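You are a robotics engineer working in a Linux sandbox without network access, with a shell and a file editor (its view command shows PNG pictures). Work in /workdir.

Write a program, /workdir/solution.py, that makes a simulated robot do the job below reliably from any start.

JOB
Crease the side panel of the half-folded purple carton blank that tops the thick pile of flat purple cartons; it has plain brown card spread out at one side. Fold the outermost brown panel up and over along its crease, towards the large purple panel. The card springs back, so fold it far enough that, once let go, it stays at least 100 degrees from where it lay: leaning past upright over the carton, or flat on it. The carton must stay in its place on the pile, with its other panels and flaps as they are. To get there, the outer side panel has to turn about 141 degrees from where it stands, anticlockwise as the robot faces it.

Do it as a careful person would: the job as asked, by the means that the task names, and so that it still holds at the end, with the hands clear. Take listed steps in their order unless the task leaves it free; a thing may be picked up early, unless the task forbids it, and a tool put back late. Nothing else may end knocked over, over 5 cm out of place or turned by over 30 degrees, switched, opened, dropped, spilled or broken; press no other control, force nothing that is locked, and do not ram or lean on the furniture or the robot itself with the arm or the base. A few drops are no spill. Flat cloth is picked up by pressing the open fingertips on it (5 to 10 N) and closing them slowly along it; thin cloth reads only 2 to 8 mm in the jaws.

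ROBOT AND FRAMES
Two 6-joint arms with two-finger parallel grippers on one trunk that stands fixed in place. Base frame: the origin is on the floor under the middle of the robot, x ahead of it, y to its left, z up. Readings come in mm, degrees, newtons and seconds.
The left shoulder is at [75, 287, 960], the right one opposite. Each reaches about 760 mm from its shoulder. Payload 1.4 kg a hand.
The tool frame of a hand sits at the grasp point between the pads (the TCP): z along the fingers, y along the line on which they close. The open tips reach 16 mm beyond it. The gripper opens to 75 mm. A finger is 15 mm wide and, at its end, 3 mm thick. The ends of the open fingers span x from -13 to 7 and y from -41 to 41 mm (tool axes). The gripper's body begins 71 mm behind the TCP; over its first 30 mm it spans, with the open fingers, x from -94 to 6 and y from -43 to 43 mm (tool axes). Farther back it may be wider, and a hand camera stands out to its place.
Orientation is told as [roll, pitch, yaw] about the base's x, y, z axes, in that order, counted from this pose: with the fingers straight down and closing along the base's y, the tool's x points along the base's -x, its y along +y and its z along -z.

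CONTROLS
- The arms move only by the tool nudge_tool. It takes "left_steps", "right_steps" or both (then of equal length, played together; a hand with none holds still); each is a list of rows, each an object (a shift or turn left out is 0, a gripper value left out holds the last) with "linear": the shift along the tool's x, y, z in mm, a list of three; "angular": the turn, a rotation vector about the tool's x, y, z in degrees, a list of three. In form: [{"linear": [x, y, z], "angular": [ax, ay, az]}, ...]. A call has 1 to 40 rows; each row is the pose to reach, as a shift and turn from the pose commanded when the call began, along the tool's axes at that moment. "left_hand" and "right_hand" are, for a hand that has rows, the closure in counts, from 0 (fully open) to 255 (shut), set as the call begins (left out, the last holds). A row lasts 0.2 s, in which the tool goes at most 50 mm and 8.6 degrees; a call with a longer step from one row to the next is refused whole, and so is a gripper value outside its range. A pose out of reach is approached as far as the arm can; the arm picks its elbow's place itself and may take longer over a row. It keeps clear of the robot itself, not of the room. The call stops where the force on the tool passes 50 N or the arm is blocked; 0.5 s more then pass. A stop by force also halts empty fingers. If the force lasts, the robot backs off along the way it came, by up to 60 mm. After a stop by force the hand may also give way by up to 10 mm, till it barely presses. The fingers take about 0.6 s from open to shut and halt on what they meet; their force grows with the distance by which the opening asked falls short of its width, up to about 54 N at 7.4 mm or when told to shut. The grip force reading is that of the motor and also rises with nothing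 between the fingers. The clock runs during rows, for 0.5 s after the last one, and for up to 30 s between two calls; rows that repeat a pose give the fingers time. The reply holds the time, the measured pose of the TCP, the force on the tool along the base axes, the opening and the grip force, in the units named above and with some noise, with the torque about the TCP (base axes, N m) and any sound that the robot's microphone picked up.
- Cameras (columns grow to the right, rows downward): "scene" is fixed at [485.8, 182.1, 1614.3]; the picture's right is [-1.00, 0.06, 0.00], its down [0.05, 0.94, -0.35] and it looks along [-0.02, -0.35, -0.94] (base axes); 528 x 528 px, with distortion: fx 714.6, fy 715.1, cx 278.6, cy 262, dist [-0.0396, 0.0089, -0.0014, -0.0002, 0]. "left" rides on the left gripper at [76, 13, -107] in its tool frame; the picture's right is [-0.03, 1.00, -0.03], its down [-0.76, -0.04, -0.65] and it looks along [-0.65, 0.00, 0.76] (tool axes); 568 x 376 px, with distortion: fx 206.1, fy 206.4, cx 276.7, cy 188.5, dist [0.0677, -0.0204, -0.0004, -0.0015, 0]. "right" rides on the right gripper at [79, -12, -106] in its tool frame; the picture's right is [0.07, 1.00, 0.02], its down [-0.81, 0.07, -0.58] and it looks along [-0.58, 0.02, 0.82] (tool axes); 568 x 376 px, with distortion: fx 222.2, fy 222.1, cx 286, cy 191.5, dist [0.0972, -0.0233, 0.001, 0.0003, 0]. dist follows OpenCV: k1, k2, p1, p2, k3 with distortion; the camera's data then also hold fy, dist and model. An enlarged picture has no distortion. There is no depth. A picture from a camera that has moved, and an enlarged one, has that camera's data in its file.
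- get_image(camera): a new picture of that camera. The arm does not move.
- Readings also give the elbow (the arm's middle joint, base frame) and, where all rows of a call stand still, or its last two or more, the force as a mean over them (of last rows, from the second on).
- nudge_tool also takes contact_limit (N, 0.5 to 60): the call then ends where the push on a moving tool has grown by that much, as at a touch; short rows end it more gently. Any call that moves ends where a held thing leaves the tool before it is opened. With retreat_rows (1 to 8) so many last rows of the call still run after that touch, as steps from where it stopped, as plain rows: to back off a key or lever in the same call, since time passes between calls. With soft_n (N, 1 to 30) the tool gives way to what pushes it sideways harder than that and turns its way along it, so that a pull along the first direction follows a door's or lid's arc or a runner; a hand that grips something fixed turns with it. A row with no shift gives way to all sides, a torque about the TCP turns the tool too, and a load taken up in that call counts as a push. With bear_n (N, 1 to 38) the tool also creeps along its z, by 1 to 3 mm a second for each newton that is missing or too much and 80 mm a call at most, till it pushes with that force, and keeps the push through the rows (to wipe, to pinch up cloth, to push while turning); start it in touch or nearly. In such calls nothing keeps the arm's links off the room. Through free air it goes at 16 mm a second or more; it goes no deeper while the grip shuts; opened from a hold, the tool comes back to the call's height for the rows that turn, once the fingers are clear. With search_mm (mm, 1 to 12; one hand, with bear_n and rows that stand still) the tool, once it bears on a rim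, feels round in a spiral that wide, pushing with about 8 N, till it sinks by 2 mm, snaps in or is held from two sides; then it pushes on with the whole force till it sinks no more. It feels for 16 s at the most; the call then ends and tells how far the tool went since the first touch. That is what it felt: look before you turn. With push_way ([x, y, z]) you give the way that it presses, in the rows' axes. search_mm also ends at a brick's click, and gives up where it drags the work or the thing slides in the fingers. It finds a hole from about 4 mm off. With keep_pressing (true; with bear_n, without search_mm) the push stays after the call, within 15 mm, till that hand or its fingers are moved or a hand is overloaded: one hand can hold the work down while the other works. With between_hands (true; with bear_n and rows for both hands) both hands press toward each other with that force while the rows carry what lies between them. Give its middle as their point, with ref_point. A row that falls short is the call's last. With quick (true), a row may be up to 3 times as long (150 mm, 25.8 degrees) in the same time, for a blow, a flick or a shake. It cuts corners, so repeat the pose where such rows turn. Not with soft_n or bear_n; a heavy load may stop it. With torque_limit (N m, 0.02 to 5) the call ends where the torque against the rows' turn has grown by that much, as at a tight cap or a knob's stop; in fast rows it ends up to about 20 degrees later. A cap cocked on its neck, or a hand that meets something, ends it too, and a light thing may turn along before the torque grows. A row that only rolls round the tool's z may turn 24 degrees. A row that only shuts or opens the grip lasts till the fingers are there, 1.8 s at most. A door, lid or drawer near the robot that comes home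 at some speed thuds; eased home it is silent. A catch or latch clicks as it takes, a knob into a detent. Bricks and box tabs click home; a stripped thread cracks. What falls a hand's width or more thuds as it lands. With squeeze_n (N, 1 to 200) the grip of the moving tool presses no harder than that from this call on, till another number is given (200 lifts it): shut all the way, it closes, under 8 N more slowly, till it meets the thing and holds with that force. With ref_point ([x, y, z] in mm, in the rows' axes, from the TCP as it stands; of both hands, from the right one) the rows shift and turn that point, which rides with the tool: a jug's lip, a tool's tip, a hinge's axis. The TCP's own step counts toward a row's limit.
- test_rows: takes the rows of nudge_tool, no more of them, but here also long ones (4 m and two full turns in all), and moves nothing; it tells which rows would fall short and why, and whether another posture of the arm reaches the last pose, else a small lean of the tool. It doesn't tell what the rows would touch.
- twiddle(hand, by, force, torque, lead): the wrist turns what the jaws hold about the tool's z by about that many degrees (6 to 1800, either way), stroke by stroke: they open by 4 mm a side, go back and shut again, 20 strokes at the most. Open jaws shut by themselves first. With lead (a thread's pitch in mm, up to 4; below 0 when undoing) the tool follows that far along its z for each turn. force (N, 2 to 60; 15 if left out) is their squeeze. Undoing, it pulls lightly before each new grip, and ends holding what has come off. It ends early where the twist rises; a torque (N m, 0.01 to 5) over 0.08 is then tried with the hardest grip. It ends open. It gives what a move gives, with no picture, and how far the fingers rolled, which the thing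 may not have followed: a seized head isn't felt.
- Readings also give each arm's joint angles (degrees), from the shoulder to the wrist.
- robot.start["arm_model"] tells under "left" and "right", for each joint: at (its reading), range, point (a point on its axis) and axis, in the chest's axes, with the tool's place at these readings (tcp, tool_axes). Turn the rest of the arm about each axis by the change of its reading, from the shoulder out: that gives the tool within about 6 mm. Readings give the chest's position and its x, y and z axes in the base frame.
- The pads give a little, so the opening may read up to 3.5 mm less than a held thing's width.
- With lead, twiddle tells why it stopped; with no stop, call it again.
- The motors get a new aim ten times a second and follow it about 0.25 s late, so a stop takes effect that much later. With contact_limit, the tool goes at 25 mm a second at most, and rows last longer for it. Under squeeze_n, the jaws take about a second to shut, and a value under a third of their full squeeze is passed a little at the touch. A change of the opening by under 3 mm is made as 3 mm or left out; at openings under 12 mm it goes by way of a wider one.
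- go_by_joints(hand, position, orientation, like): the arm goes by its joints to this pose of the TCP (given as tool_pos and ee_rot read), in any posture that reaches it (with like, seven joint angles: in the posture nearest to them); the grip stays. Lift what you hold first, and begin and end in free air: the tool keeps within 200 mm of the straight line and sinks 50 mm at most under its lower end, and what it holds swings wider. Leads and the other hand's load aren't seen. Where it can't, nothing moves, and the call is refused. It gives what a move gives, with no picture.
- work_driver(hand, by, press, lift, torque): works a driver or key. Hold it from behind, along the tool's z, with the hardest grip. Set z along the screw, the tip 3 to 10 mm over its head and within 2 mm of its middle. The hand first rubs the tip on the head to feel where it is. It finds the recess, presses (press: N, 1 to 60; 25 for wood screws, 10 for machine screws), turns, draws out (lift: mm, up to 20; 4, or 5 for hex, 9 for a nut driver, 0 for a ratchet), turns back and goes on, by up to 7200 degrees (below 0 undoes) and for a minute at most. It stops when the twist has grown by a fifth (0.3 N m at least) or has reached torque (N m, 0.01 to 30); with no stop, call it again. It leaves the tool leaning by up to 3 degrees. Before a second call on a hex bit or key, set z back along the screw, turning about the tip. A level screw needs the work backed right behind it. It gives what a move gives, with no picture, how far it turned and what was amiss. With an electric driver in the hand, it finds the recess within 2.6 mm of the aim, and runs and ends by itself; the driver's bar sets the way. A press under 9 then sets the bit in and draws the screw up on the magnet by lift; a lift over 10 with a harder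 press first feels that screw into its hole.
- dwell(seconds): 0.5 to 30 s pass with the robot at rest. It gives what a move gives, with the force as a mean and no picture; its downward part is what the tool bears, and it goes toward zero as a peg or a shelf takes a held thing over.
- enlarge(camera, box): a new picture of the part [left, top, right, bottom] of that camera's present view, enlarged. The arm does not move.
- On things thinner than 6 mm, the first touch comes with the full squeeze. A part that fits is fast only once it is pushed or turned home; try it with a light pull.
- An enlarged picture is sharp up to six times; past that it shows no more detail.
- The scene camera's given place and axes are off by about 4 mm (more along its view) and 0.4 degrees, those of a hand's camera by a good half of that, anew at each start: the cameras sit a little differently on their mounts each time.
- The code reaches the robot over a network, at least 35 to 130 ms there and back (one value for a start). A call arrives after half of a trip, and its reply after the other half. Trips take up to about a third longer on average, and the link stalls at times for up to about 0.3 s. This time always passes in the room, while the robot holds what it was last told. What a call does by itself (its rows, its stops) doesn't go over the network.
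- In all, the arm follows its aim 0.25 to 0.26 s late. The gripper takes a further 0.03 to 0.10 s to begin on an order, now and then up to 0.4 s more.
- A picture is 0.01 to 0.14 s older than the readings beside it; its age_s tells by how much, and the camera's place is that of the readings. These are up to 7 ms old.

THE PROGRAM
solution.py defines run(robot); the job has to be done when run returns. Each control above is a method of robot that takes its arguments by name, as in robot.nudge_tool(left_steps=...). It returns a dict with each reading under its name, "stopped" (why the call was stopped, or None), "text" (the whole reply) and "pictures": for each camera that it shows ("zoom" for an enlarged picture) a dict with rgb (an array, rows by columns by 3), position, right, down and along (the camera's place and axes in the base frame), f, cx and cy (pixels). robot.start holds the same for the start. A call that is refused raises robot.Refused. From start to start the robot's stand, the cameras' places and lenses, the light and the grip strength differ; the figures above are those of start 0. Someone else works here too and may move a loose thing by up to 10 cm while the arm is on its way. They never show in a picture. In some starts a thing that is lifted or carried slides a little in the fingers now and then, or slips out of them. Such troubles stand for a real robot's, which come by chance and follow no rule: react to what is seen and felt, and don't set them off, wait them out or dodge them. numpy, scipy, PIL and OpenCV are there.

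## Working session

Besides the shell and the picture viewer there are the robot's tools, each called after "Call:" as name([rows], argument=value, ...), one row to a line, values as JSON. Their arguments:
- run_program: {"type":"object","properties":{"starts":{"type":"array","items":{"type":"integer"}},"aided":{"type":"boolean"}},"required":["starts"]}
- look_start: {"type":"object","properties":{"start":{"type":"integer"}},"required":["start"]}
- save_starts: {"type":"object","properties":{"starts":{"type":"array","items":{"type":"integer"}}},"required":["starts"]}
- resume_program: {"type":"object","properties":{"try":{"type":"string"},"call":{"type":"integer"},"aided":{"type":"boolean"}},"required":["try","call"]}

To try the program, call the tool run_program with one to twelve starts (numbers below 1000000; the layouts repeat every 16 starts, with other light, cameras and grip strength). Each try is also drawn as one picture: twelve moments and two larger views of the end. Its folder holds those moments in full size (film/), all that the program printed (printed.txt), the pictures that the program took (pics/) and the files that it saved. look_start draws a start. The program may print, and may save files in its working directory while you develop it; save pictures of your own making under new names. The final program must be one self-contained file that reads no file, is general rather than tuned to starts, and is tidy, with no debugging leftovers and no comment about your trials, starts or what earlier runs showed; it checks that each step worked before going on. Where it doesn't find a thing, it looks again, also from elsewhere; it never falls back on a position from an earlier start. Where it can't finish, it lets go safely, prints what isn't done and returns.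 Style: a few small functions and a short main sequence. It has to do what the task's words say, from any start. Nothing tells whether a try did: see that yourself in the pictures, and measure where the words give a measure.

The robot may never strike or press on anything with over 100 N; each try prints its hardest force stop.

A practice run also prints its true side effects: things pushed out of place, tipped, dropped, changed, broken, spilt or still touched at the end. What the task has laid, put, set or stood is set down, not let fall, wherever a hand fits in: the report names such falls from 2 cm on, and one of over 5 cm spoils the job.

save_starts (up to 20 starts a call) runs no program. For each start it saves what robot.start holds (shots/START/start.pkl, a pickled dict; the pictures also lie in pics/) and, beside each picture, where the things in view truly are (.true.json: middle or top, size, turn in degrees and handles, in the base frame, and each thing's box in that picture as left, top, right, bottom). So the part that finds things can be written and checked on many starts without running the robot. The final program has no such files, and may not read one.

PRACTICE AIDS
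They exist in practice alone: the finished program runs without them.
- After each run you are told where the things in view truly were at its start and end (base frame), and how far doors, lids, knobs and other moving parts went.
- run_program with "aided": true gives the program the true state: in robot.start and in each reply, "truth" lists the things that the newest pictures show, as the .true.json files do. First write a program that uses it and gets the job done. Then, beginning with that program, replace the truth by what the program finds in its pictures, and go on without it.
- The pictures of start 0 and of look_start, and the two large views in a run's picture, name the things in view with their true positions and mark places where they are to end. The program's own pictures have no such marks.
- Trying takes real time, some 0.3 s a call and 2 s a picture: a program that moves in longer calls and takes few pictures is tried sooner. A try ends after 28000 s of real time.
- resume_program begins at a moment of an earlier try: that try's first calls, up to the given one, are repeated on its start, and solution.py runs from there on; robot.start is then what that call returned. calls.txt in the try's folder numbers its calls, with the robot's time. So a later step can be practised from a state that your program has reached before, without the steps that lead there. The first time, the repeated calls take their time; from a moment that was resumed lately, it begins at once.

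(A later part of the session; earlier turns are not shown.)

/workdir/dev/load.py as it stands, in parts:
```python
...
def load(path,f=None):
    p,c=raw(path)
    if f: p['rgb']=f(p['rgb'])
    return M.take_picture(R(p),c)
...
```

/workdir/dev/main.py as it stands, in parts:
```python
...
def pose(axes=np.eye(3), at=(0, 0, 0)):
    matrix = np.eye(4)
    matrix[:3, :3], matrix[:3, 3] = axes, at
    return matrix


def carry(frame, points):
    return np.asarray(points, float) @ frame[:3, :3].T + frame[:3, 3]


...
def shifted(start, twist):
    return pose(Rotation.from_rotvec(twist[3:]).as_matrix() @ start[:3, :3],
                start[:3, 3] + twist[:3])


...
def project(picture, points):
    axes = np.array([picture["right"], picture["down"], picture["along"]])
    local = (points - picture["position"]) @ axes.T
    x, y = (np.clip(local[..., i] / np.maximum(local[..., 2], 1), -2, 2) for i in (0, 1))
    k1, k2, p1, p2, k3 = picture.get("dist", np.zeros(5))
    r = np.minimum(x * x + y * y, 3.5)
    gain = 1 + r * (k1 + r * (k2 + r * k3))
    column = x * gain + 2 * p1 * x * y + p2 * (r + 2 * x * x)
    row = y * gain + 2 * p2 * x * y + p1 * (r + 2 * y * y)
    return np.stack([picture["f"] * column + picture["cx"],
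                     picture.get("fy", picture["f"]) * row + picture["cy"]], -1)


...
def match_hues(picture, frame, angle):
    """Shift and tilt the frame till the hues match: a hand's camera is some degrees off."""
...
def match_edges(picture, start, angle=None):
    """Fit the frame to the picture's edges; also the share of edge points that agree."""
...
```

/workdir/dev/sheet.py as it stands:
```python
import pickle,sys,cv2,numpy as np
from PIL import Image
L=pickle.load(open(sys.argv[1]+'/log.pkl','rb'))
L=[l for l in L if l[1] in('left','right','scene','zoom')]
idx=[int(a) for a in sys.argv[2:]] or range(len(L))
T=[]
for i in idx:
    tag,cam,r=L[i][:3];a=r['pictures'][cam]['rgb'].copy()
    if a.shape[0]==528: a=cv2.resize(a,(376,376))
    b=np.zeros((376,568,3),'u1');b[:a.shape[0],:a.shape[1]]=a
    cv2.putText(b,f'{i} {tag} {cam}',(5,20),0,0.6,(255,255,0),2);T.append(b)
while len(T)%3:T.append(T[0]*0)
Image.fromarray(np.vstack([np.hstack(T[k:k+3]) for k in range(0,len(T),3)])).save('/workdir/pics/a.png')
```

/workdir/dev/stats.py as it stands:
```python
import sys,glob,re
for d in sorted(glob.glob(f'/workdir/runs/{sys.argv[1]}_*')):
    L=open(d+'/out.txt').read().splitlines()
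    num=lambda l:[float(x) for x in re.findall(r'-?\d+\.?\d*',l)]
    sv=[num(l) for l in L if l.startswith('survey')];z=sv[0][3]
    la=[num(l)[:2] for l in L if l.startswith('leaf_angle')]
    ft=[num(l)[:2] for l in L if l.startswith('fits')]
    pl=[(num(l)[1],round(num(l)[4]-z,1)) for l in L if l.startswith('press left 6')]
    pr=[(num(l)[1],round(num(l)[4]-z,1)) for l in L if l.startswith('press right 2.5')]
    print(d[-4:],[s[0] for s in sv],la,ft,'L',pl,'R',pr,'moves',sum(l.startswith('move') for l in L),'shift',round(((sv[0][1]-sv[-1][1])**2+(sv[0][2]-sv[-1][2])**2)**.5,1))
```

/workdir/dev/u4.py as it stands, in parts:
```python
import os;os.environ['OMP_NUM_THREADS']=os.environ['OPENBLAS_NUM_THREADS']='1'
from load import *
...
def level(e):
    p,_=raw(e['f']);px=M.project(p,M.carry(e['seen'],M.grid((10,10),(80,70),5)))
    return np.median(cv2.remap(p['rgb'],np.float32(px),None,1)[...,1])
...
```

Call:
run_program(starts=[107,215,106])

```text
start 107: the program ran to its end; ended at 81 s after 32 calls; force stops 0; side effects: none; picture: runs/027_start107/film.png
truly, at the start (base frame, mm): outer side panel middle [682.0, -85.0, 797.0], turned to -0.5 degrees (shut 0.0, open 180.0); tuck flap middle [544.0, 181.0, 798.0], turned to -0.0 degrees (shut 0.0, open 90.0); lid panel middle [604.0, 178.0, 798.0], turned to 0.4 degrees (shut 0.0, open -90.0); outer dust flap middle [610.0, -82.0, 797.0], turned to -0.0 degrees (shut 0.0, open 90.0); carton blank middle [691.0, 79.0, 798.0], turned -93.0 degrees; front panel middle [696.0, 173.0, 799.0], turned to 180.0 degrees (shut 180.0, open 0.0); glue tab middle [689.0, 49.0, 798.0], turned to -0.0 degrees (shut 0.0, open 90.0); glued carton middle [664.0, 128.0, 796.0], turned -93.0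 degrees; glued carton middle [665.0, 134.0, 794.0], turned -94.0 degrees; glued carton middle [667.0, 130.0, 791.0], turned -93.0 degrees; glued carton middle [668.0, 139.0, 789.0], turned -94.0 degrees; glued carton middle [669.0, 141.0, 784.0], turned -94.0 degrees; glued carton middle [672.0, 131.0, 787.0], turned -92.0 degrees
truly, at the end (base frame, mm): outer side panel middle [687.0, -13.0, 839.0], turned to 121.5 degrees (shut 0.0, open 180.0); tuck flap middle [545.0, 182.0, 799.0], turned to 0.0 degrees (shut 0.0, open 90.0); tuck flap middle [634.0, -506.0, 860.0], turned to 0.0 degrees (shut 0.0, open 90.0); tuck flap middle [635.0, -504.0, 859.0], turned to 0.0 degrees (shut 0.0, open 90.0); lid panel middle [605.0, 179.0, 799.0], turned to 0.1 degrees (shut 0.0, open -90.0); lid panel middle [693.0, -499.0, 861.0], turned to 0.5 degrees (shut 0.0, open -90.0); lid panel middle [694.0, -497.0, 860.0], turned to 0.2 degrees (shut 0.0, open -90.0); rag middle [692.0, -344.0, 760.0], its own corners [[642.0, -325.0, 760.0], [660.0, -403.0, 760.0], [750.0, -366.0, 760.0], [726.0, -303.0, 760.0]], 100% lying open; glue tub middle [701.0, -215.0, 795.0], turned -120.0 degrees; rag middle [730.0, -356.0, 763.0], its own corners [[684.0, -311.0, 761.0], [663.0, -399.0, 761.0], [816.0, -398.0, 760.0], [797.0, -296.0, 775.0]], 100% lying open; front panel middle [697.0, 174.0, 798.0], turned to 180.0 degrees (shut 180.0, open 0.0); outer dust flap middle [616.0, -9.0, 839.0], turned to -0.0 degrees (shut 0.0, open 90.0)
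truly, parts that move: outer side panel turns from 0 (shut) to 180 (open) degrees: -0.5 at the start, -1 to 180.1 on the way, 121.5 at the end; tuck flap turns from 0 (shut) to 90 (open) degrees: -0 at the start, -0 to -0 on the way, 0 at the end; lid panel turns from 0 (shut) to -90 (open) degrees: 0.4 at the start, 0.1 to 0.4 on the way, 0.1 at the end; outer dust flap turns from 0 (shut) to 90 (open) degrees: -0 at the start, -0 to -0 on the way, -0 at the end; front panel turns from 180 (shut) to 0 (open) degrees: 180 at the start, 180 to 180.1 on the way, 180 at the end; glue tab turns from 0 (shut) to 90 (open) degrees: -0 at the start, -0.2 to -0 on the way, -0.2 at the end; tuck flap turns from 0 (shut) to 90 (open) degrees: -0 at the start, -0 to -0 on the way, -0 at the end; tuck flap turns from 0 (shut) to 90 (open) degrees: 0 at the start, 0 to 0 on the way, 0 at the end
Folded: the panel stays at 120 degrees.

start 215: the program ran to its end; ended at 81 s after 32 calls; force stops 0; side effects: none; picture: runs/027_start215/film.png
truly, at the start (base frame, mm): outer side panel middle [645.0, -20.0, 789.0], turned to -0.5 degrees (shut 0.0, open 180.0); tuck flap middle [515.0, 249.0, 789.0], turned to -0.0 degrees (shut 0.0, open 90.0); lid panel middle [574.0, 245.0, 789.0], turned to 0.4 degrees (shut 0.0, open -90.0); outer dust flap middle [574.0, -15.0, 789.0], turned to -0.0 degrees (shut 0.0, open 90.0); glue tab middle [656.0, 114.0, 790.0], turned to -0.0 degrees (shut 0.0, open 90.0); carton blank middle [659.0, 143.0, 789.0], turned -95.0 degrees; glued carton middle [633.0, 193.0, 787.0], turned -94.0 degrees; glued carton middle [634.0, 199.0, 785.0], turned -95.0 degrees; glued carton middle [636.0, 195.0, 783.0], turned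 -94.0 degrees; front panel middle [666.0, 237.0, 790.0], turned to 180.0 degrees (shut 180.0, open 0.0); tuck flap middle [622.0, -383.0, 852.0], turned to 0.0 degrees (shut 0.0, open 90.0); tuck flap middle [624.0, -382.0, 851.0], turned to 0.0 degrees (shut 0.0, open 90.0); glued carton middle [638.0, 204.0, 780.0], turned -95.0 degrees; glued carton middle [641.0, 196.0, 778.0], turned -94.0 degrees; glued carton middle [639.0, 206.0, 776.0], turned -95.0 degrees; glued carton middle [646.0, 198.0, 773.0], turned -93.0 degrees
truly, at the end (base frame, mm): outer side panel middle [650.0, 50.0, 830.0], turned to 121.6 degrees (shut 0.0, open 180.0); tuck flap middle [514.0, 249.0, 789.0], turned to 0.0 degrees (shut 0.0, open 90.0); tuck flap middle [622.0, -383.0, 852.0], turned to 0.0 degrees (shut 0.0, open 90.0); tuck flap middle [624.0, -382.0, 851.0], turned to 0.0 degrees (shut 0.0, open 90.0); lid panel middle [573.0, 244.0, 789.0], turned to 0.1 degrees (shut 0.0, open -90.0); lid panel middle [674.0, -412.0, 852.0], turned to 0.5 degrees (shut 0.0, open -90.0); lid panel middle [676.0, -411.0, 851.0], turned to 0.2 degrees (shut 0.0, open -90.0); outer dust flap middle [611.0, -565.0, 854.0], turned to 0.0 degrees (shut 0.0, open 90.0); rag middle [650.0, -280.0, 751.0], its own corners [[600.0, -259.0, 751.0], [617.0, -337.0, 751.0], [707.0, -303.0, 751.0], [685.0, -240.0, 751.0]], 100% lying open; front panel middle [666.0, 237.0, 790.0], turned to 180.0 degrees (shut 180.0, open 0.0); rag middle [687.0, -293.0, 754.0], its own corners [[642.0, -247.0, 752.0], [620.0, -334.0, 752.0], [772.0, -337.0, 751.0], [756.0, -235.0, 766.0]], 100% lying open; glued carton middle [633.0, 199.0, 785.0], turned -95.0 degrees; glued carton middle [632.0, 193.0, 787.0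], turned -94.0 degrees; glued carton middle [637.0, 203.0, 780.0], turned -95.0 degrees; glued carton middle [635.0, 195.0, 783.0], turned -94.0 degrees; outer dust flap middle [579.0, 56.0, 831.0], turned to -0.0 degrees (shut 0.0, open 90.0)
truly, parts that move: outer side panel turns from 0 (shut) to 180 (open) degrees: -0.5 at the start, -0.9 to 180.1 on the way, 121.6 at the end; tuck flap turns from 0 (shut) to 90 (open) degrees: -0 at the start, -0 to -0 on the way, -0 at the end; lid panel turns from 0 (shut) to -90 (open) degrees: 0.4 at the start, 0.1 to 0.4 on the way, 0.1 at the end; outer dust flap turns from 0 (shut) to 90 (open) degrees: -0 at the start, -0 to -0 on the way, -0 at the end; glue tab turns from 0 (shut) to 90 (open) degrees: -0 at the start, -0.3 to -0 on the way, -0.3 at the end; front panel turns from 180 (shut) to 0 (open) degrees: 180 at the start, 180 to 180.1 on the way, 180 at the end; tuck flap turns from 0 (shut) to 90 (open) degrees: 0 at the start, 0 to 0 on the way, 0 at the end; tuck flap turns from 0 (shut) to 90 (open) degrees: 0 at the start, 0 to 0 on the way, 0 at the end
Folded: the panel stays at 120 degrees.

start 106: the program ran to its end; ended at 86 s after 34 calls; force stops 0; side effects: none; picture: runs/027_start106/film.png
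truly, at the start (base frame, mm): outer side panel middle [650.0, -12.0, 805.0], turned to -0.5 degrees (shut 0.0, open 180.0); outer dust flap middle [578.0, -11.0, 805.0], turned to -0.0 degrees (shut 0.0, open 90.0); tuck flap middle [506.0, 251.0, 806.0], turned to -0.0 degrees (shut 0.0, open 90.0); lid panel middle [565.0, 249.0, 806.0], turned to 0.4 degrees (shut 0.0, open -90.0); glue tub middle [685.0, -146.0, 803.0], turned -50.0 degrees; tuck flap middle [646.0, -382.0, 868.0], turned to 0.0 degrees (shut 0.0, open 90.0); tuck flap middle [648.0, -381.0, 867.0], turned to 0.0 degrees (shut 0.0, open 90.0)
truly, at the end (base frame, mm): outer side panel middle [653.0, 59.0, 847.0], turned to 121.6 degrees (shut 0.0, open 180.0); tuck flap middle [506.0, 250.0, 806.0], turned to 0.0 degrees (shut 0.0, open 90.0); tuck flap middle [646.0, -382.0, 868.0], turned to 0.0 degrees (shut 0.0, open 90.0); lid panel middle [566.0, 249.0, 806.0], turned to 0.1 degrees (shut 0.0, open -90.0); tuck flap middle [648.0, -381.0, 867.0], turned to 0.0 degrees (shut 0.0, open 90.0); lid panel middle [697.0, -413.0, 869.0], turned to 0.5 degrees (shut 0.0, open -90.0); lid panel middle [699.0, -412.0, 867.0], turned to 0.2 degrees (shut 0.0, open -90.0); outer dust flap middle [628.0, -563.0, 870.0], turned to 0.0 degrees (shut 0.0, open 90.0); front panel middle [659.0, 245.0, 806.0], turned to 180.0 degrees (shut 180.0, open 0.0); rag middle [667.0, -271.0, 768.0], its own corners [[617.0, -253.0, 768.0], [637.0, -330.0, 768.0], [725.0, -292.0, 768.0], [700.0, -229.0, 768.0]], 100% lying open; glued carton middle [627.0, 200.0, 804.0], turned -92.0 degrees; glued carton middle [628.0, 206.0, 802.0], turned -92.0 degrees; glued carton middle [631.0, 211.0, 797.0], turned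 -93.0 degrees; glued carton middle [630.0, 202.0, 799.0], turned -91.0 degrees; glued carton middle [632.0, 214.0, 792.0], turned -92.0 degrees; glued carton middle [636.0, 218.0, 787.0], turned -93.0 degrees
truly, parts that move: outer side panel turns from 0 (shut) to 180 (open) degrees: -0.5 at the start, -0.9 to 180.1 on the way, 121.6 at the end; outer dust flap turns from 0 (shut) to 90 (open) degrees: -0 at the start, -0 to -0 on the way, 0 at the end; tuck flap turns from 0 (shut) to 90 (open) degrees: -0 at the start, -0 to -0 on the way, -0 at the end; lid panel turns from 0 (shut) to -90 (open) degrees: 0.4 at the start, 0.1 to 0.4 on the way, 0.1 at the end; tuck flap turns from 0 (shut) to 90 (open) degrees: 0 at the start, 0 to 0 on the way, 0 at the end; tuck flap turns from 0 (shut) to 90 (open) degrees: 0 at the start, 0 to 0 on the way, 0 at the end; tuck flap turns from 0 (shut) to 90 (open) degrees: -0 at the start, -0 to -0 on the way, 0 at the end; front panel turns from 180 (shut) to 0 (open) degrees: 180 at the start, 180 to 180 on the way, 180 at the end
Folded: the panel stays at 121 degrees.
```

```bash
cd /workdir && python3 dev/stats.py 027; grep -h "^sight" runs/027_*/out.txt;  grep -h "^sight" runs/017_start10[67]/out.txt; python3 dev/sheet.py runs/027_start215
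```

```text
t106 [1.0, 1.0] [[1.0, 0.79], [121.0, 0.78]] [[0.77, 114.0], [0.98, 0.0], [0.67, 0.0], [0.92, 0.0]] L [(10.4, 2.2), (0.3, 1.9)] R [(10.8, -1.7), (0.2, -2.0)] moves 20 shift 1.2
t107 [1.0, 1.0] [[5.0, 0.85], [120.0, 0.82]] [[0.96, 0.0], [0.89, -3.0], [0.96, 0.0]] L [(7.8, 5.0), (0.5, 4.5)] R [(10.3, 0.8), (0.3, 0.5)] moves 19 shift 2.1
t215 [1.0, 0.98] [[102.0, 0.73], [120.0, 0.73]] [[0.67, 108.0], [0.93, 0.0], [0.75, 3.0], [0.85, 0.0]] L [(12.8, 3.1), (1.2, 1.9)] R [(8.4, 1.4), (0.9, 0.5)] moves 18 shift 0.7
sight left angle 0 error [-2.3 -1.5  3.1] [-4.7 -3.3  3.2] (5.9s)
sight right angle 0 error [ -0.  -1. -11.] [-0.5 -0.7  0.6] (2.0s)
sight left angle 0 error [-10.    9.7 -10.2] [3.1 3.4 1.4] (2.9s)
sight right angle 0 error [-4.5  0.4 -2.5] [-0.4 -0.3 -0.1] (2.0s)
sight left angle 0 error [ -7.3  -5.8 -11.5] [ 5.4  2.8 -4.9] (6.4s)
sight right angle 0 error [  2.9 -16.  -13.2] [-3.7  0.1 -0.5] (2.1s)
sight left angle 0 error [-4.5 -0.1  6.5] [-4.9 -3.2  3.2] (2.9s)
sight right angle 0 error [-1.3 -1.7 -8. ] [-0.5 -0.7  0.8] (1.0s)
sight left angle 0 error [-9.6 10.6 -7.6] [2.9 3.3 1.2] (2.5s)
sight right angle 0 error [-1.7  0.2  1.4] [-0.6 -0.3  0. ] (1.0s)
```

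View /workdir/pics/a.png

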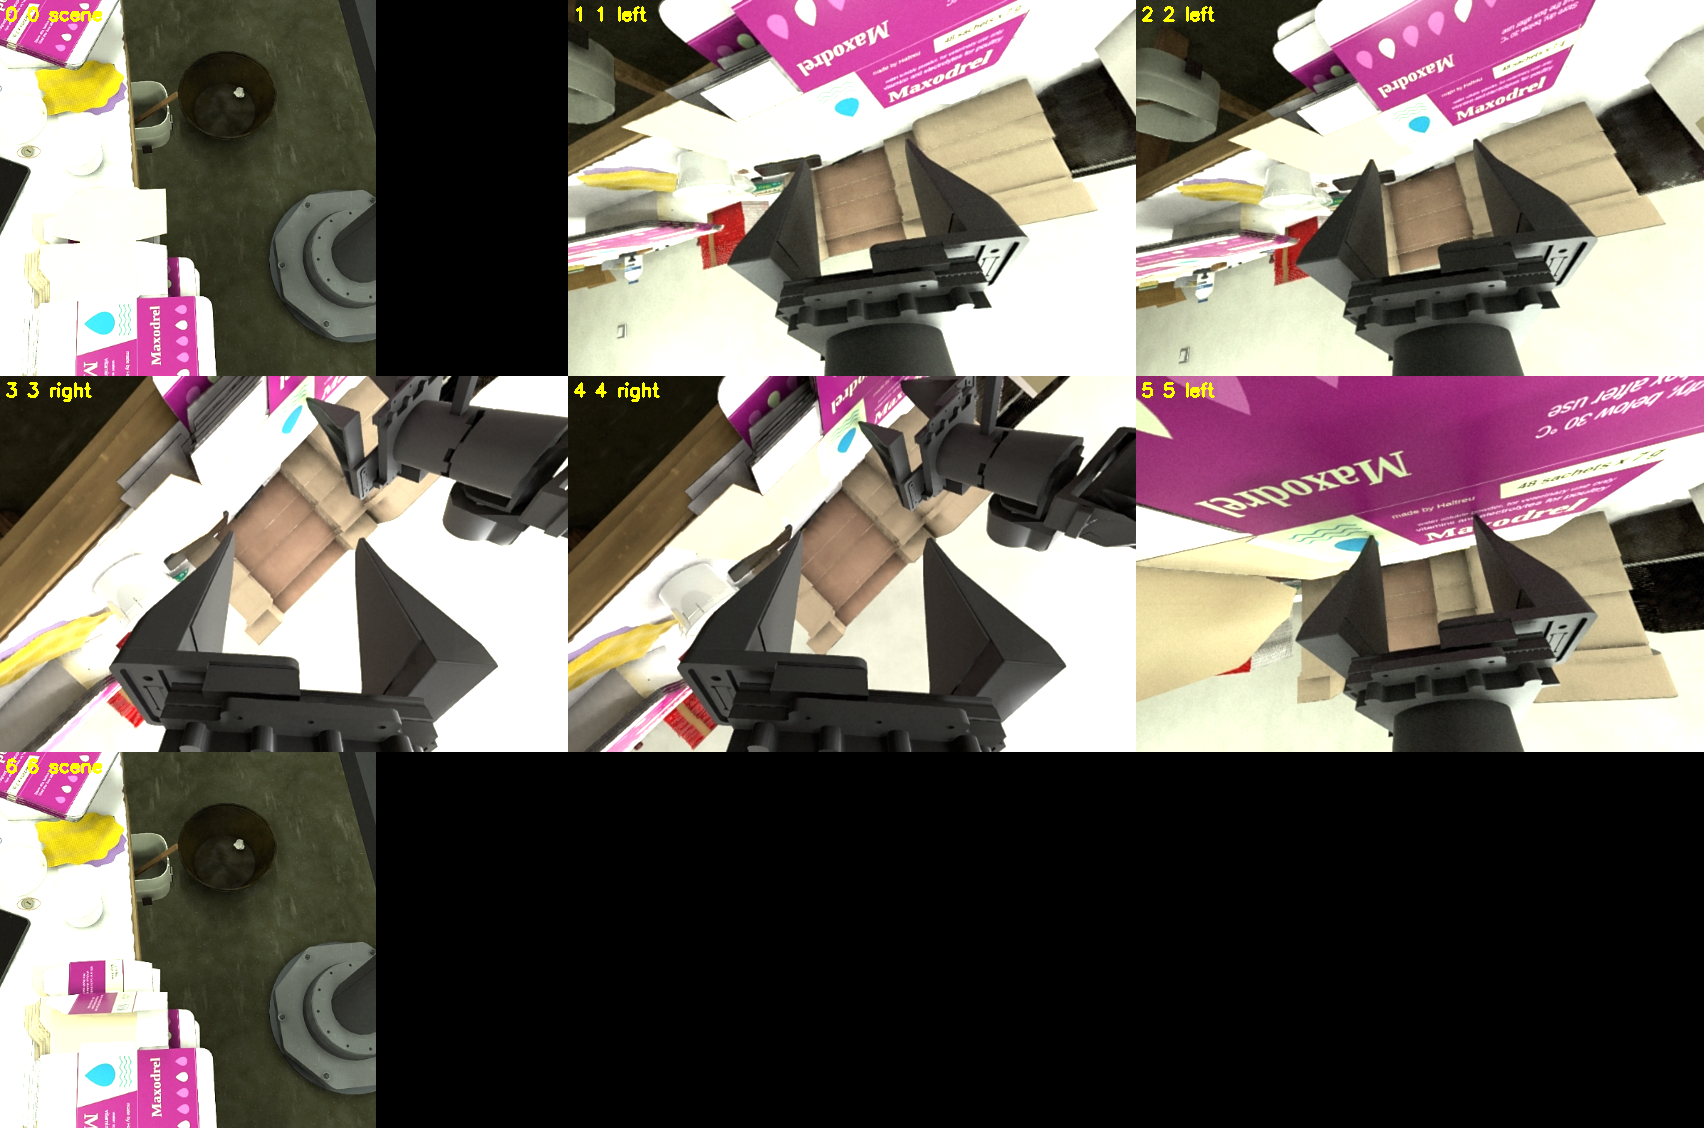

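```bash
cd /workdir/dev && cat > u8.py <<'E'
import os;os.environ['OMP_NUM_THREADS']=os.environ['OPENBLAS_NUM_THREADS']='1'
from load import *
from u4 import A,level
import inspect,multiprocessing as mp
SRC=inspect.getsource(M.match_hues)
def one(x):
    i,e,deg,mm,lv,lam=x;cv2.setNumThreads(1)
    exec(SRC.replace('0.03 *',f'{lam} *'),M.__dict__)
    l0=level(e); g=1 if lv==0 or l0>250 else lv/l0
    p=load(e['f'],lambda a:np.uint8(np.clip(a*float(g),0,255)));r=np.random.default_rng(i);u=lambda:(lambda v:v/np.linalg.norm(v))(r.normal(size=3))
    pv=p['position']+130*p['along']
    b=M.shifted(M.pose(at=pv),np.r_[u()*mm,u()*np.radians(deg)])@M.pose(at=-pv)@e['seen']
    seen,ag=M.match_edges(p,M.match_hues(p,b,0),0)
    q=(45,180,0) if e['kind']=='left' else (0,-75,-15)
    return ag,np.linalg.norm(M.carry(seen,q)-M.carry(e['seen'],q))
with mp.Pool(2) as P:
  for lam in eval(sys.argv[1]):
    for k in('left','right'):
        E=[e for e in A if e['kind']==k and e['angle']<5][-18:];s=''
        for deg,mm,lv in((6,20,0),(9,30,0),(5,15,290)):
            r=np.array(P.map(one,[(i,e,deg,mm,lv,lam) for i,e in enumerate(E)],1));good=r[:,1]<6
            s+=f" | {deg}deg {mm}mm lv{lv}: {good.sum()}/{len(E)} badag {np.sort(r[~good,0])[-2:]}"
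        print(lam,k,s,flush=True)
E
time python3 u8.py "(0,.008,.015,.03)"
```

```text
0 left  | 6deg 20mm lv0: 18/18 badag [] | 9deg 30mm lv0: 18/18 badag [] | 5deg 15mm lv290: 15/18 badag [0.59 0.6 ]
0 right  | 6deg 20mm lv0: 13/14 badag [0.62] | 9deg 30mm lv0: 12/14 badag [0.   0.61] | 5deg 15mm lv290: 8/14 badag [0.73 0.73]
0.008 left  | 6deg 20mm lv0: 18/18 badag [] | 9deg 30mm lv0: 18/18 badag [] | 5deg 15mm lv290: 18/18 badag []
0.008 right  | 6deg 20mm lv0: 13/14 badag [0.62] | 9deg 30mm lv0: 13/14 badag [0.63] | 5deg 15mm lv290: 8/14 badag [0.68 0.69]
0.015 left  | 6deg 20mm lv0: 18/18 badag [] | 9deg 30mm lv0: 18/18 badag [] | 5deg 15mm lv290: 18/18 badag []
0.015 right  | 6deg 20mm lv0: 14/14 badag [] | 9deg 30mm lv0: 13/14 badag [0.62] | 5deg 15mm lv290: 10/14 badag [0.66 0.69]
0.03 left  | 6deg 20mm lv0: 18/18 badag [] | 9deg 30mm lv0: 15/18 badag [0.57 0.57] | 5deg 15mm lv290: 18/18 badag []
0.03 right  | 6deg 20mm lv0: 14/14 badag [] | 9deg 30mm lv0: 13/14 badag [0.6] | 5deg 15mm lv290: 11/14 badag [0.66 0.68]
real	2m50.360s
user	4m44.251s
sys	0m49.622s
```

```bash
cd /workdir && wc -l dev/main.py && cat dev/main.py
```

```text
513 dev/main.py
"""Crease the outer side panel of the carton blank that tops the pile.

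The left hand holds the blank down by its purple panel. The right hand slips one finger
under the brown panel, carries it round its crease and presses it flat. With both hands
clear, the angle at which the panel stays is measured, and the fold is repeated if need be.

Blank frame (mm): the origin is the near end of the crease; x runs along the crease, away
from the robot, y towards the purple panel and z up. The "leaf" is the outer side panel
with its two flaps; its angle is 0 when spread out and 180 when folded flat.
"""
import cv2
import numpy as np
from scipy.optimize import least_squares
from scipy.spatial.transform import Rotation

WANTED_ANGLE = 100      # degrees at which the leaf has to stay
ANGLE_MARGIN = 4        # degrees allowed for the measurement
SHIFT_LIMIT = 12        # mm by which the blank may shift and still count as in place
HOLD_FORCE = 6          # N
CREASE_FORCE = 2.5      # N
ATTEMPTS = 3

# The blank's cut and print, in its own frame.
LEAF = [(0, 0), (-8, -0.5), (-52, -10), (-52, -89), (-8, -89), (-2, -94), (93, -94),
        (98, -92), (125, -59), (138, -50), (138, -14), (93, -2.5)]
LEAF_STRIP = [(0, 0), (0, -93), (30, -93), (30, 0)]
LEAF_PRINT = [(31, 0), (31, -93), (95, -93), (95, 0)]
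BACK = [(0, 0), (158, 1), (158, 40), (140, 62), (139, 95), (93, 95), (88, 81), (5, 81)]
FRONT = [(-94, 328), (-94, 94.5), (0, 94.5), (0, 157), (95, 178.5), (95, 328)]
PATCH = [(0, 94), (93, 94), (93, 178), (0, 157)]
LABEL = [(7, 328), (7, 241), (25, 244), (25, 328)]
DROP = [(83, 131), (64, 117), (50, 113), (38, 119), (34, 131), (38, 143), (50, 149),
        (64, 145), (83, 131)]
SKETCH_AREA = np.array([(-112, -112), (160, 224)])
# Hues, as Lab's a and b.
WHITE, BROWN, PURPLE, GREEN, BLUE = (0, 0), (2, 16), (45, -18), (-14, 12), (-8, -35)

FINGERS_DOWN = np.diag([-1.0, 1, -1])
JOINT_STIFFNESS = np.array([80, 80, 80, 80, 10, 10, 10]) * 1000.0   # N mm per radian
MOVING_JOINTS = [0, 1, 3, 4, 5, 6]


class Trouble(Exception):
    """A step did not work."""


# Geometry: a pose is a 4 x 4 matrix; a twist is a shift and a rotation vector in base axes.

def turn(axes, degrees):
    return Rotation.from_euler(axes, degrees, degrees=True).as_matrix()


def pose(axes=np.eye(3), at=(0, 0, 0)):
    matrix = np.eye(4)
    matrix[:3, :3], matrix[:3, 3] = axes, at
    return matrix


def carry(frame, points):
    return np.asarray(points, float) @ frame[:3, :3].T + frame[:3, 3]


def gap(start, end):
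    """The twist that leads from one pose to another."""
    rotation = Rotation.from_matrix(end[:3, :3] @ start[:3, :3].T)
    return np.r_[end[:3, 3] - start[:3, 3], rotation.as_rotvec()]


def shifted(start, twist):
    return pose(Rotation.from_rotvec(twist[3:]).as_matrix() @ start[:3, :3],
                start[:3, 3] + twist[:3])


def subdivide(poses, step):
    """Poses after the first along this path, at most step mm and 6 degrees apart."""
    path = []
    for start, end in zip(poses, poses[1:]):
        twist = gap(start, end)
        count = 1 + int(max(np.linalg.norm(twist[:3]) / step,
                            np.degrees(np.linalg.norm(twist[3:])) / 6))
        path += [shifted(start, twist * (k + 1) / count) for k in range(count)]
    return path


def heading_of(vector):
    return np.degrees(np.arctan2(vector[1], vector[0]))


def pointing(heading, pitch):
    """Tool axes with the fingers side by side, pitched this far below level."""
    return turn("yz", (pitch - 90, heading)) @ FINGERS_DOWN


# Seeing

def project(picture, points):
    axes = np.array([picture["right"], picture["down"], picture["along"]])
    local = (points - picture["position"]) @ axes.T
    x, y = (np.clip(local[..., i] / np.maximum(local[..., 2], 1), -2, 2) for i in (0, 1))
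    k1, k2, p1, p2, k3 = picture.get("dist", np.zeros(5))
    r = np.minimum(x * x + y * y, 3.5)
    gain = 1 + r * (k1 + r * (k2 + r * k3))
    column = x * gain + 2 * p1 * x * y + p2 * (r + 2 * x * x)
    row = y * gain + 2 * p2 * x * y + p1 * (r + 2 * y * y)
    return np.stack([picture["f"] * column + picture["cx"],
                     picture.get("fy", picture["f"]) * row + picture["cy"]], -1)


def take_picture(robot, camera):
    picture = robot.get_image(camera=camera)["pictures"][camera]
    smooth = cv2.GaussianBlur(np.float32(picture["rgb"]) / 255, (0, 0), 0.8)
    return dict(picture, lab=cv2.cvtColor(smooth, cv2.COLOR_RGB2Lab), fixed=camera == "scene")


def colours_at(picture, pixels):
    """Lab colours at a 2-D array of pixels; NaN outside the picture."""
    return cv2.remap(picture["lab"], np.float32(pixels), None, cv2.INTER_LINEAR,
                     borderValue=(np.nan,) * 3)


def hues_at(picture, points):
    return np.tanh(colours_at(picture, project(picture, points))[..., 1:] / 25)


def grid(low, high, cell):
    xs, ys = (np.arange(a, b, cell) for a, b in zip(low, high))
    return np.stack(np.meshgrid(xs, ys, [0.0]), -1)[:, :, 0]


def folded(shape, angle):
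    """The corners of a flat shape, turned by this angle about the crease."""
    return np.c_[shape, np.zeros(len(shape))] @ turn("x", -angle).T


def sketch(cell, angle=0, eye=(0, 0, 1000)):
    """A grid of points in the blank's plane, and the hues that the eye should see there."""
    shapes = [(BACK, BROWN), (FRONT, PURPLE), (PATCH, GREEN), (DROP, BLUE)]
    inner_face = [(LEAF, BROWN)]
    outer_face = [(LEAF, WHITE), (LEAF_STRIP, GREEN), (LEAF_PRINT, PURPLE)]
    for shape, hue in inner_face if turn("x", -angle)[:, 2] @ eye > 0 else outer_face:
        rays = folded(shape, angle) - eye
        shapes.append(((eye + rays * eye[2] / np.maximum(-rays[:, 2:], 5))[:, :2], hue))
    points = grid(*SKETCH_AREA, cell)
    hues = np.zeros((*points.shape[:2], 2), np.float32)
    for shape, hue in shapes:
        cv2.fillPoly(hues, [np.int32(np.round((shape - SKETCH_AREA[0]) / cell))], hue)
    return points, np.tanh(hues / 25)


def likeness(seen, expected):
    """The correlation of hue maps (the last three axes), over the part that is in view."""
    axes = (-3, -2)
    shown = np.isfinite(seen + expected)
    count = np.maximum(shown.sum(axes, keepdims=True), 1)
    a, b = (np.where(shown, hues, 0) for hues in (seen, expected))
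    a, b = (shown * (hues - hues.sum(axes, keepdims=True) / count) for hues in (a, b))
    ab, aa, bb = (product.sum((*axes, -1)) for product in (a * b, a * a, b * b))
    return ab / np.sqrt(aa * bb + 1e-9)


def search_table(picture, middle, extent, angle):
    """The level frame within this extent of the middle at which the hues match best."""
    corner, hues = sketch(4, angle)
    points = grid(SKETCH_AREA[0] - extent[:2], SKETCH_AREA[1] + extent[:2], 4)
    matches = []
    for rise in np.arange(-extent[2], extent[2] + 1, 40):
        for yaw in range(-36, 37, 3):
            plane = pose(turn("z", yaw), middle + [0, 0, rise])
            seen = np.nan_to_num(hues_at(picture, carry(plane, points)))
            scores = cv2.matchTemplate(seen, hues, cv2.TM_CCOEFF_NORMED)
            _, score, _, (i, j) = cv2.minMaxLoc(np.where(scores < 0.999, scores, 0))
            matches.append((score, plane @ pose(at=points[j, i] - corner[0, 0])))
    return max(matches, key=lambda match: match[0])[1]


def match_hues(picture, frame, angle):
    """Shift and tilt the frame till the hues match: a hand's camera is some degrees off."""
    points, hues = sketch(8, angle, carry(np.linalg.inv(frame), picture["position"]))
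    pivot = picture["position"] + 130 * picture["along"]
    arms = carry(frame, points.reshape(-1, 3)) - pivot
    random = np.random.default_rng(0)
    doubt = np.array([16, 16, 16, 0.06, 0.06, 0.06])
    mean, spread = np.zeros(6), np.diag(doubt ** 2)
    for _ in range(12):
        twists = random.multivariate_normal(mean, spread, 300)
        moved = arms @ Rotation.from_rotvec(-twists[:, 3:]).as_matrix() + twists[:, None, :3]
        scores = likeness(hues_at(picture, moved + pivot).reshape(-1, *hues.shape), hues)
        scores -= 0.03 * np.square(twists / doubt).sum(1)
        best = twists[np.argsort(scores)[-30:]]
        mean, spread = best.mean(0), 1.5 * np.cov(best.T)
    return shifted(pose(at=pivot), mean) @ pose(at=-pivot) @ frame


def edge_points(angle):
    """Points on the print's edges and, if its angle is given, on the leaf's; their ways."""
    lines = [folded(shape, 0) for shape in (FRONT, LABEL, DROP)]
    if angle is not None:
        lines.append(folded(LEAF, angle))
    points, ways = [], []
    for line in lines:
        for a, b in zip(line, line[1:]):
            length = np.linalg.norm(b - a)
            count = int(length / 5)
            points += [a + (b - a) * (k + 0.5) / count for k in range(count)]
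            ways += [(b - a) / length] * count
    return np.array(points), np.array(ways)


def obscured(colours):
    """Which rows of Lab colours lie behind a dark hand or are washed out by glare."""
    vividness = np.nan_to_num(np.linalg.norm(colours, axis=2)).max(1)
    return (vividness < 0.45 * vividness.max()) | (colours[..., 0].min(1) > 96)


def match_edges(picture, start, angle=None):
    """Fit the frame to the picture's edges; also the share of edge points that agree."""
    points, ways = edge_points(angle)
    restraint = np.array([0.01] * 3 + [2000 if picture["fixed"] else 5] * 2 + [0.01])
    frame = start
    for reach in (12, 8, 5, 3, 3):
        pixels = project(picture, carry(frame, points))
        along = project(picture, carry(frame, points + ways)) - pixels
        across = along[:, ::-1] * [1, -1] / (np.linalg.norm(along, axis=1)[:, None] + 1e-9)
        steps = np.arange(-reach - 1, reach + 1.1, 0.5)
        colours = colours_at(picture, pixels[:, None] + across[:, None] * steps[:, None])
        contrast = np.linalg.norm((colours[:, 4:] - colours[:, :-4]) * [0.4, 1, 1], axis=2)
        shown = np.isfinite(contrast).all(1)
        contrast, steps = np.nan_to_num(contrast), steps[2:-2]
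        offsets = steps[np.argmax(contrast * np.exp(-0.5 * (steps / reach) ** 2), 1)]
        sharp = shown & (contrast.max(1) > 3)
        edges = pixels + across * offsets[:, None]

        def misfit(twist):
            misses = project(picture, carry(shifted(start, twist), points)) - edges
            return np.r_[(misses * across).sum(1)[sharp], restraint * twist]

        fit = least_squares(misfit, gap(start, frame), loss="cauchy", f_scale=reach / 4,
                            x_scale=[1, 1, 1, 0.005, 0.005, 0.005])
        frame = shifted(start, fit.x)
    counted = sharp | (shown & ~obscured(colours))
    return frame, (sharp & (abs(offsets) <= 1)).sum() / max(counted.sum(), 80)


def leaf_angle(picture, frame):
    """The leaf's angle that explains a picture from above best, and how well it does."""
    eye = carry(np.linalg.inv(frame), picture["position"])
    seen = hues_at(picture, carry(frame, grid(*SKETCH_AREA, 2)))
    scores = [likeness(seen, sketch(2, angle, eye)[1]) for angle in range(181)]
    return int(np.argmax(scores)), max(scores)


# Moving

class Arm:
    """One arm with its hand open, steered by a point at the fingers' end."""

    def __init__(self, robot, side, tip):
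        self.robot, self.side, self.tip = robot, side, pose(at=tip)
        self.outward = 1 if side == "left" else -1
        self.reply = robot.start
        self.model = {key: np.array(value) for key, value in robot.start["arm_model"][side].items()}
        self.chest = pose(np.transpose(robot.start["chest axes"]), robot.start["chest position"])
        self.limits = self.model["range"][MOVING_JOINTS].T + [[3], [-3]]
        self.limits[0, 2] += 18         # keeps the elbow short of straight
        self.command = self.reading()
        self.error = np.zeros(6)        # the twist from the reading to the true pose
        self.lag = np.zeros((2, 6))     # how far each joint trails when falling and rising

    def reading(self):
        axes = turn("xyz", self.reply[f"{self.side}_ee_rot"]) @ FINGERS_DOWN
        return pose(axes, self.reply[f"{self.side}_tool_pos"]) @ self.tip

    def actual(self):
        return shifted(self.reading(), self.error)

    def chain(self, joints):
        """The tip's pose at these joint angles, and its twist per radian of each joint."""
        link, axes, points = self.chest, [], []
        for i, angle in zip(MOVING_JOINTS, joints):
            axis, point = self.model["axis"][i], self.model["point"][i]
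            axes.append(link[:3, :3] @ axis)
            points.append(carry(link, point))
            swing = cv2.Rodrigues(axis * np.radians(angle - self.model["at"][i]))[0]
            link = link @ pose(swing, point - swing @ point)
        tip = link @ pose(self.model["tool_axes"].T, self.model["tcp"]) @ self.tip
        return tip, np.c_[np.cross(axes, tip[:3, 3] - points), axes].T

    def solve(self, goal, guess):
        """Joint angles for a pose of the tip; the hand leans where that helps it reach."""
        weights = np.array([1, 1, 1, 30, 30, 30])
        return least_squares(lambda joints: weights * gap(goal, self.chain(joints)[0]),
                             np.clip(guess, *self.limits),
                             lambda joints: weights[:, None] * np.radians(self.chain(joints)[1]),
                             self.limits, xtol=1e-5, max_nfev=30).x

    def joints(self):
        angles = np.array(self.reply[f"{self.side}_joint angles"])
        return self.solve(self.reading(), angles[MOVING_JOINTS])

    def send(self, postures, step):
        """Command these joint angles one after the other, slowing down at the end."""
        path = subdivide([self.command] + [self.chain(joints)[0] for joints in postures], step)
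        path[-1:] = subdivide([self.command, *path][-2:], step / 3)
        for first in range(0, len(path), 40):
            part = path[first:first + 40]
            to_tool = self.tip @ np.linalg.inv(self.command)
            twists = [gap(np.eye(4), to_tool @ tip @ np.linalg.inv(self.tip)) for tip in part]
            rows = [{"linear": twist[:3].tolist(), "angular": np.degrees(twist[3:]).tolist()}
                    for twist in twists]
            order = {f"{self.side}_steps": rows, f"{self.side}_hand": 0}
            self.reply = self.robot.nudge_tool(**order)
            self.command = part[-1]
            if self.reply["stopped"] or "out of reach" in self.reply["text"]:
                self.command = self.reading()
                raise Trouble(f"the {self.side} arm fell short: "
                              f"{self.reply['stopped'] or 'out of reach'}")

    def move(self, *goals, step=30):
        """Take the tip through these true poses, leading each joint by its learnt lag."""
        joints, postures, each = self.joints(), [], np.arange(6)
        for goal in subdivide([self.actual(), *goals], step):
            before, joints = joints, self.solve(shifted(goal, -self.error), joints)
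            rising = (joints > before).astype(int)
            postures.append(joints + self.lag[rising, each])
        self.send(postures, 1.2 * step)
        self.lag[rising, each] = np.clip(postures[-1] - self.joints(), -2, 2)

    def settle(self, *goals, step=10, within=4):
        """Move, then correct till the tip is at the last pose."""
        self.move(*goals, step=step)
        for _ in range(3):
            if self.distance(goals[-1]) < within:
                return
            self.move(goals[-1], step=4)
        if self.distance(goals[-1]) > 3 * within:
            raise Trouble(f"the {self.side} hand stays {self.distance(goals[-1]):.0f} mm short")

    def distance(self, goal):
        return np.linalg.norm(gap(self.actual(), goal)[:3])

    def press(self, force):
        """Wind the soft joints up so that the tip pushes straight down; how far it sank."""
        joints, height = self.joints(), self.reading()[2, 3]
        torques = -force * self.chain(joints)[1][2]
        self.send([joints + np.degrees(torques / JOINT_STIFFNESS[MOVING_JOINTS])], 6)
        return height - self.reading()[2, 3]

    def step_aside(self):
        self.move(pose(pointing(20 * self.outward, 65), (350, 380 * self.outward, 980)))


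# The job

def views(robot, arms):
    """Pictures of the table: from the scene camera, then from the hands' cameras."""
    yield take_picture(robot, "scene")
    for side in (150, 20):
        for arm in arms:
            arm.move(pose(pointing(-20 * arm.outward, 60), (430, side * arm.outward, 1000)))
            picture = take_picture(robot, arm.side)
            arm.step_aside()
            yield picture


def survey(robot, arms, last=None, expected_angle=0):
    """With the arms aside, find the blank's frame and the leaf's angle."""
    if last is None:
        middle, extent = np.array([600, 0, 800]), np.array([280, 400, 80])
    else:
        middle, extent = last[:3, 3], np.array([140, 140, 0])
    for arm in arms:
        arm.step_aside()
    for picture in views(robot, arms):
        frame = search_table(picture, middle, extent, expected_angle)
        if not picture["fixed"]:
            frame = match_hues(picture, frame, expected_angle)
        frame, agreement = match_edges(picture, frame)
        angle, score = leaf_angle(picture, frame)
        if agreement > 0.75 and score > 0.6:
            return pose(turn("z", heading_of(frame[:3, 0])), frame[:3, 3]), angle
    raise Trouble("the carton blank is not to be seen")


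def sight(robot, arm, blank, angles, viewpoint):
    """Learn from the hand's camera where its tip truly is, and which angle the leaf has."""
    fits = []
    for needed in (0.9, 0.85, 0.75):
        arm.move(viewpoint)
        picture = take_picture(robot, arm.side)
        rough = match_hues(picture, blank, angles[0])
        for angle in angles:
            seen, agreement = match_edges(picture, rough, angle)
            error = gap(arm.reading(), blank @ np.linalg.inv(seen) @ arm.reading())
            plausible = np.linalg.norm(error[:3]) < 60 and np.linalg.norm(error[3:]) < 0.25
            fits.append((agreement * plausible, angle, error))
        agreement, angle, error = max(fits, key=lambda fit: fit[0])
        if agreement > needed:
            arm.error = error
            return angle
        viewpoint = pose(at=(-20, 8, 18)) @ viewpoint @ pose(turn("y", 5))
    raise Trouble(f"the {arm.side} hand does not see the blank where it lay")


def hold_down(robot, arm, blank):
    """Press both fingertips on the purple panel, beyond the leaf's reach; the leaf's angle."""
    spot = carry(blank, (45, 192, 0))
    axes = pointing(heading_of(spot - carry(arm.chest, arm.model["point"][0])), 50)
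    viewpoint = pose(axes, carry(blank, (-50, 145, 115)))
    angle = sight(robot, arm, blank, range(0, 135, 3), viewpoint)
    arm.settle(pose(axes, spot + [0, 0, 45]), pose(axes, spot + [0, 0, 14]), step=20, within=6)
    arm.press(HOLD_FORCE)
    bears = any(arm.press(HOLD_FORCE) < 3 for _ in range(2))
    if not bears or abs(arm.actual()[2, 3] - spot[2]) > 15:
        raise Trouble("the holding fingers did not come to rest on the blank")
    return angle


def round_crease(blank, along, radius, angle):
    """A pose of the folding finger: its flat inner face is a ramp parallel to the crease."""
    slant = np.interp(angle, (30, 150), (28, 35))
    axes = turn("zx", (slant, -38)) @ pointing(0, 0) @ turn("z", 90)
    return blank @ pose(axes, folded([(along, -radius)], angle)[0])


def arc(blank, first, last):
    """The finger's way between two angles. Sliding along the crease would drag the blank."""
    angles = np.linspace(first, last, 2 + int(abs(last - first) / 10))
    radii = np.interp(angles, (-5, 30, 60, 160), (75, 68, 68, 50))
    return [round_crease(blank, 20, radius, angle) for radius, angle in zip(radii, angles)]


def reach_edge(robot, arm, blank, angle):
    """Bring the lower finger of the open hand beside the leaf's free edge, and below it."""
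    viewpoint = round_crease(blank, -95, 80, 98) @ pose(turn("y", 5))
    sight(robot, arm, blank, (angle, angle - 3, angle + 3), viewpoint)
    arm.move(round_crease(blank, -70, 130, max(angle - 9, 25)))
    arm.settle(round_crease(blank, -30, 122, angle - 9), step=15, within=6)
    arm.settle(round_crease(blank, 12, 108, angle - 11))


def leaf_is_missing(robot, arm, blank, angle):
    """Whether this hand's camera shows clutter, not plain card, where the leaf should stand."""
    picture = take_picture(robot, arm.side)
    leaf = arm.reading() @ np.linalg.inv(arm.actual()) @ blank @ pose(turn("x", -angle))
    patch = carry(leaf, grid((50, -60), (115, -20), 3))
    lightness = colours_at(picture, project(picture, patch))[..., 0]
    return np.nanpercentile(abs(np.diff(lightness, axis=0)), 90) > 0.08 * np.nanmean(lightness)


def fold_over(robot, arm, holder, blank, angle):
    """Slip the finger under the leaf and carry it round its crease."""
    lifted = max(angle, 70)
    arm.move(*arc(blank, angle - 16, lifted), step=8)
    if leaf_is_missing(robot, holder, blank, lifted):
        raise Trouble("the panel did not come up with the finger")
    arm.settle(*arc(blank, lifted, 170))


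def press_flat(robot, arm, blank):
    """Press the leaf right down, as it springs back a long way; then let it rise slowly."""
    arm.press(CREASE_FORCE)
    if not any(arm.press(CREASE_FORCE) < 2 for _ in range(3)):
        raise Trouble("the panel did not come to lie on the carton")
    robot.dwell(seconds=2)
    arm.press(0)
    arm.move(*arc(blank, 165, 85), step=10)


def withdraw(arm, blank):
    """Draw the finger out along the crease, and rise once it is clear of the leaf."""
    here = np.linalg.inv(blank) @ arm.actual()
    x, y, z = here[:3, 3]
    arm.move(*(blank @ pose(here[:3, :3], (min(x, -85), y, height)) for height in (z, max(z, 140))),
             step=20)


def let_go(arm):
    arm.press(0)
    arm.move(pose(at=(0, 0, 20)) @ arm.actual(), pose(at=(-60, 0, 120)) @ arm.actual(), step=15)


def crease(robot, holder, folder, blank):
    """One go at the fold. Whether or not it works, both hands leave the card gently."""
    try:
        angle = hold_down(robot, holder, blank)
        try:
            reach_edge(robot, folder, blank, angle)
            fold_over(robot, folder, holder, blank, angle)
            press_flat(robot, folder, blank)
        finally:
            withdraw(folder, blank)
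    except (Trouble, robot.Refused) as trouble:
        print(f"Fold broken off: {trouble}.")
    let_go(holder)


def run(robot):
    arms = Arm(robot, "left", (7, 0, 16)), Arm(robot, "right", (5, -40, 16))
    try:
        blank, angle = survey(robot, arms)
        for _ in range(ATTEMPTS):
            crease(robot, *arms, blank)
            before = blank
            blank, angle = survey(robot, arms, before, 120)
            shift = np.linalg.norm(gap(before, blank)[:2])
            if shift > SHIFT_LIMIT:
                print(f"The carton seems to have shifted by {shift:.0f} mm.")
            if angle >= WANTED_ANGLE + ANGLE_MARGIN:
                print(f"Folded: the panel stays at {angle} degrees.")
                return
        print(f"Not done: the panel stays at only {angle} degrees.")
    except (Trouble, robot.Refused) as trouble:
        print(f"The fold is not done, or not confirmed: {trouble}.")
```

```bash
cd /workdir && sed -i 's/scores -= 0.03 \* np.square/scores -= 0.02 * np.square/' dev/main.py && grep -n "np.square" dev/main.py && cp dev/main.py solution.py && awk 'length>100' solution.py | wc -l && python -c "import ast;ast.parse(open('solution.py').read())" && (python -m pyflakes solution.py 2>/dev/null; true) && grep -n "open(\|truth\|debug" solution.py
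```

```text
188:        scores -= 0.02 * np.square(twists / doubt).sum(1)
0
```

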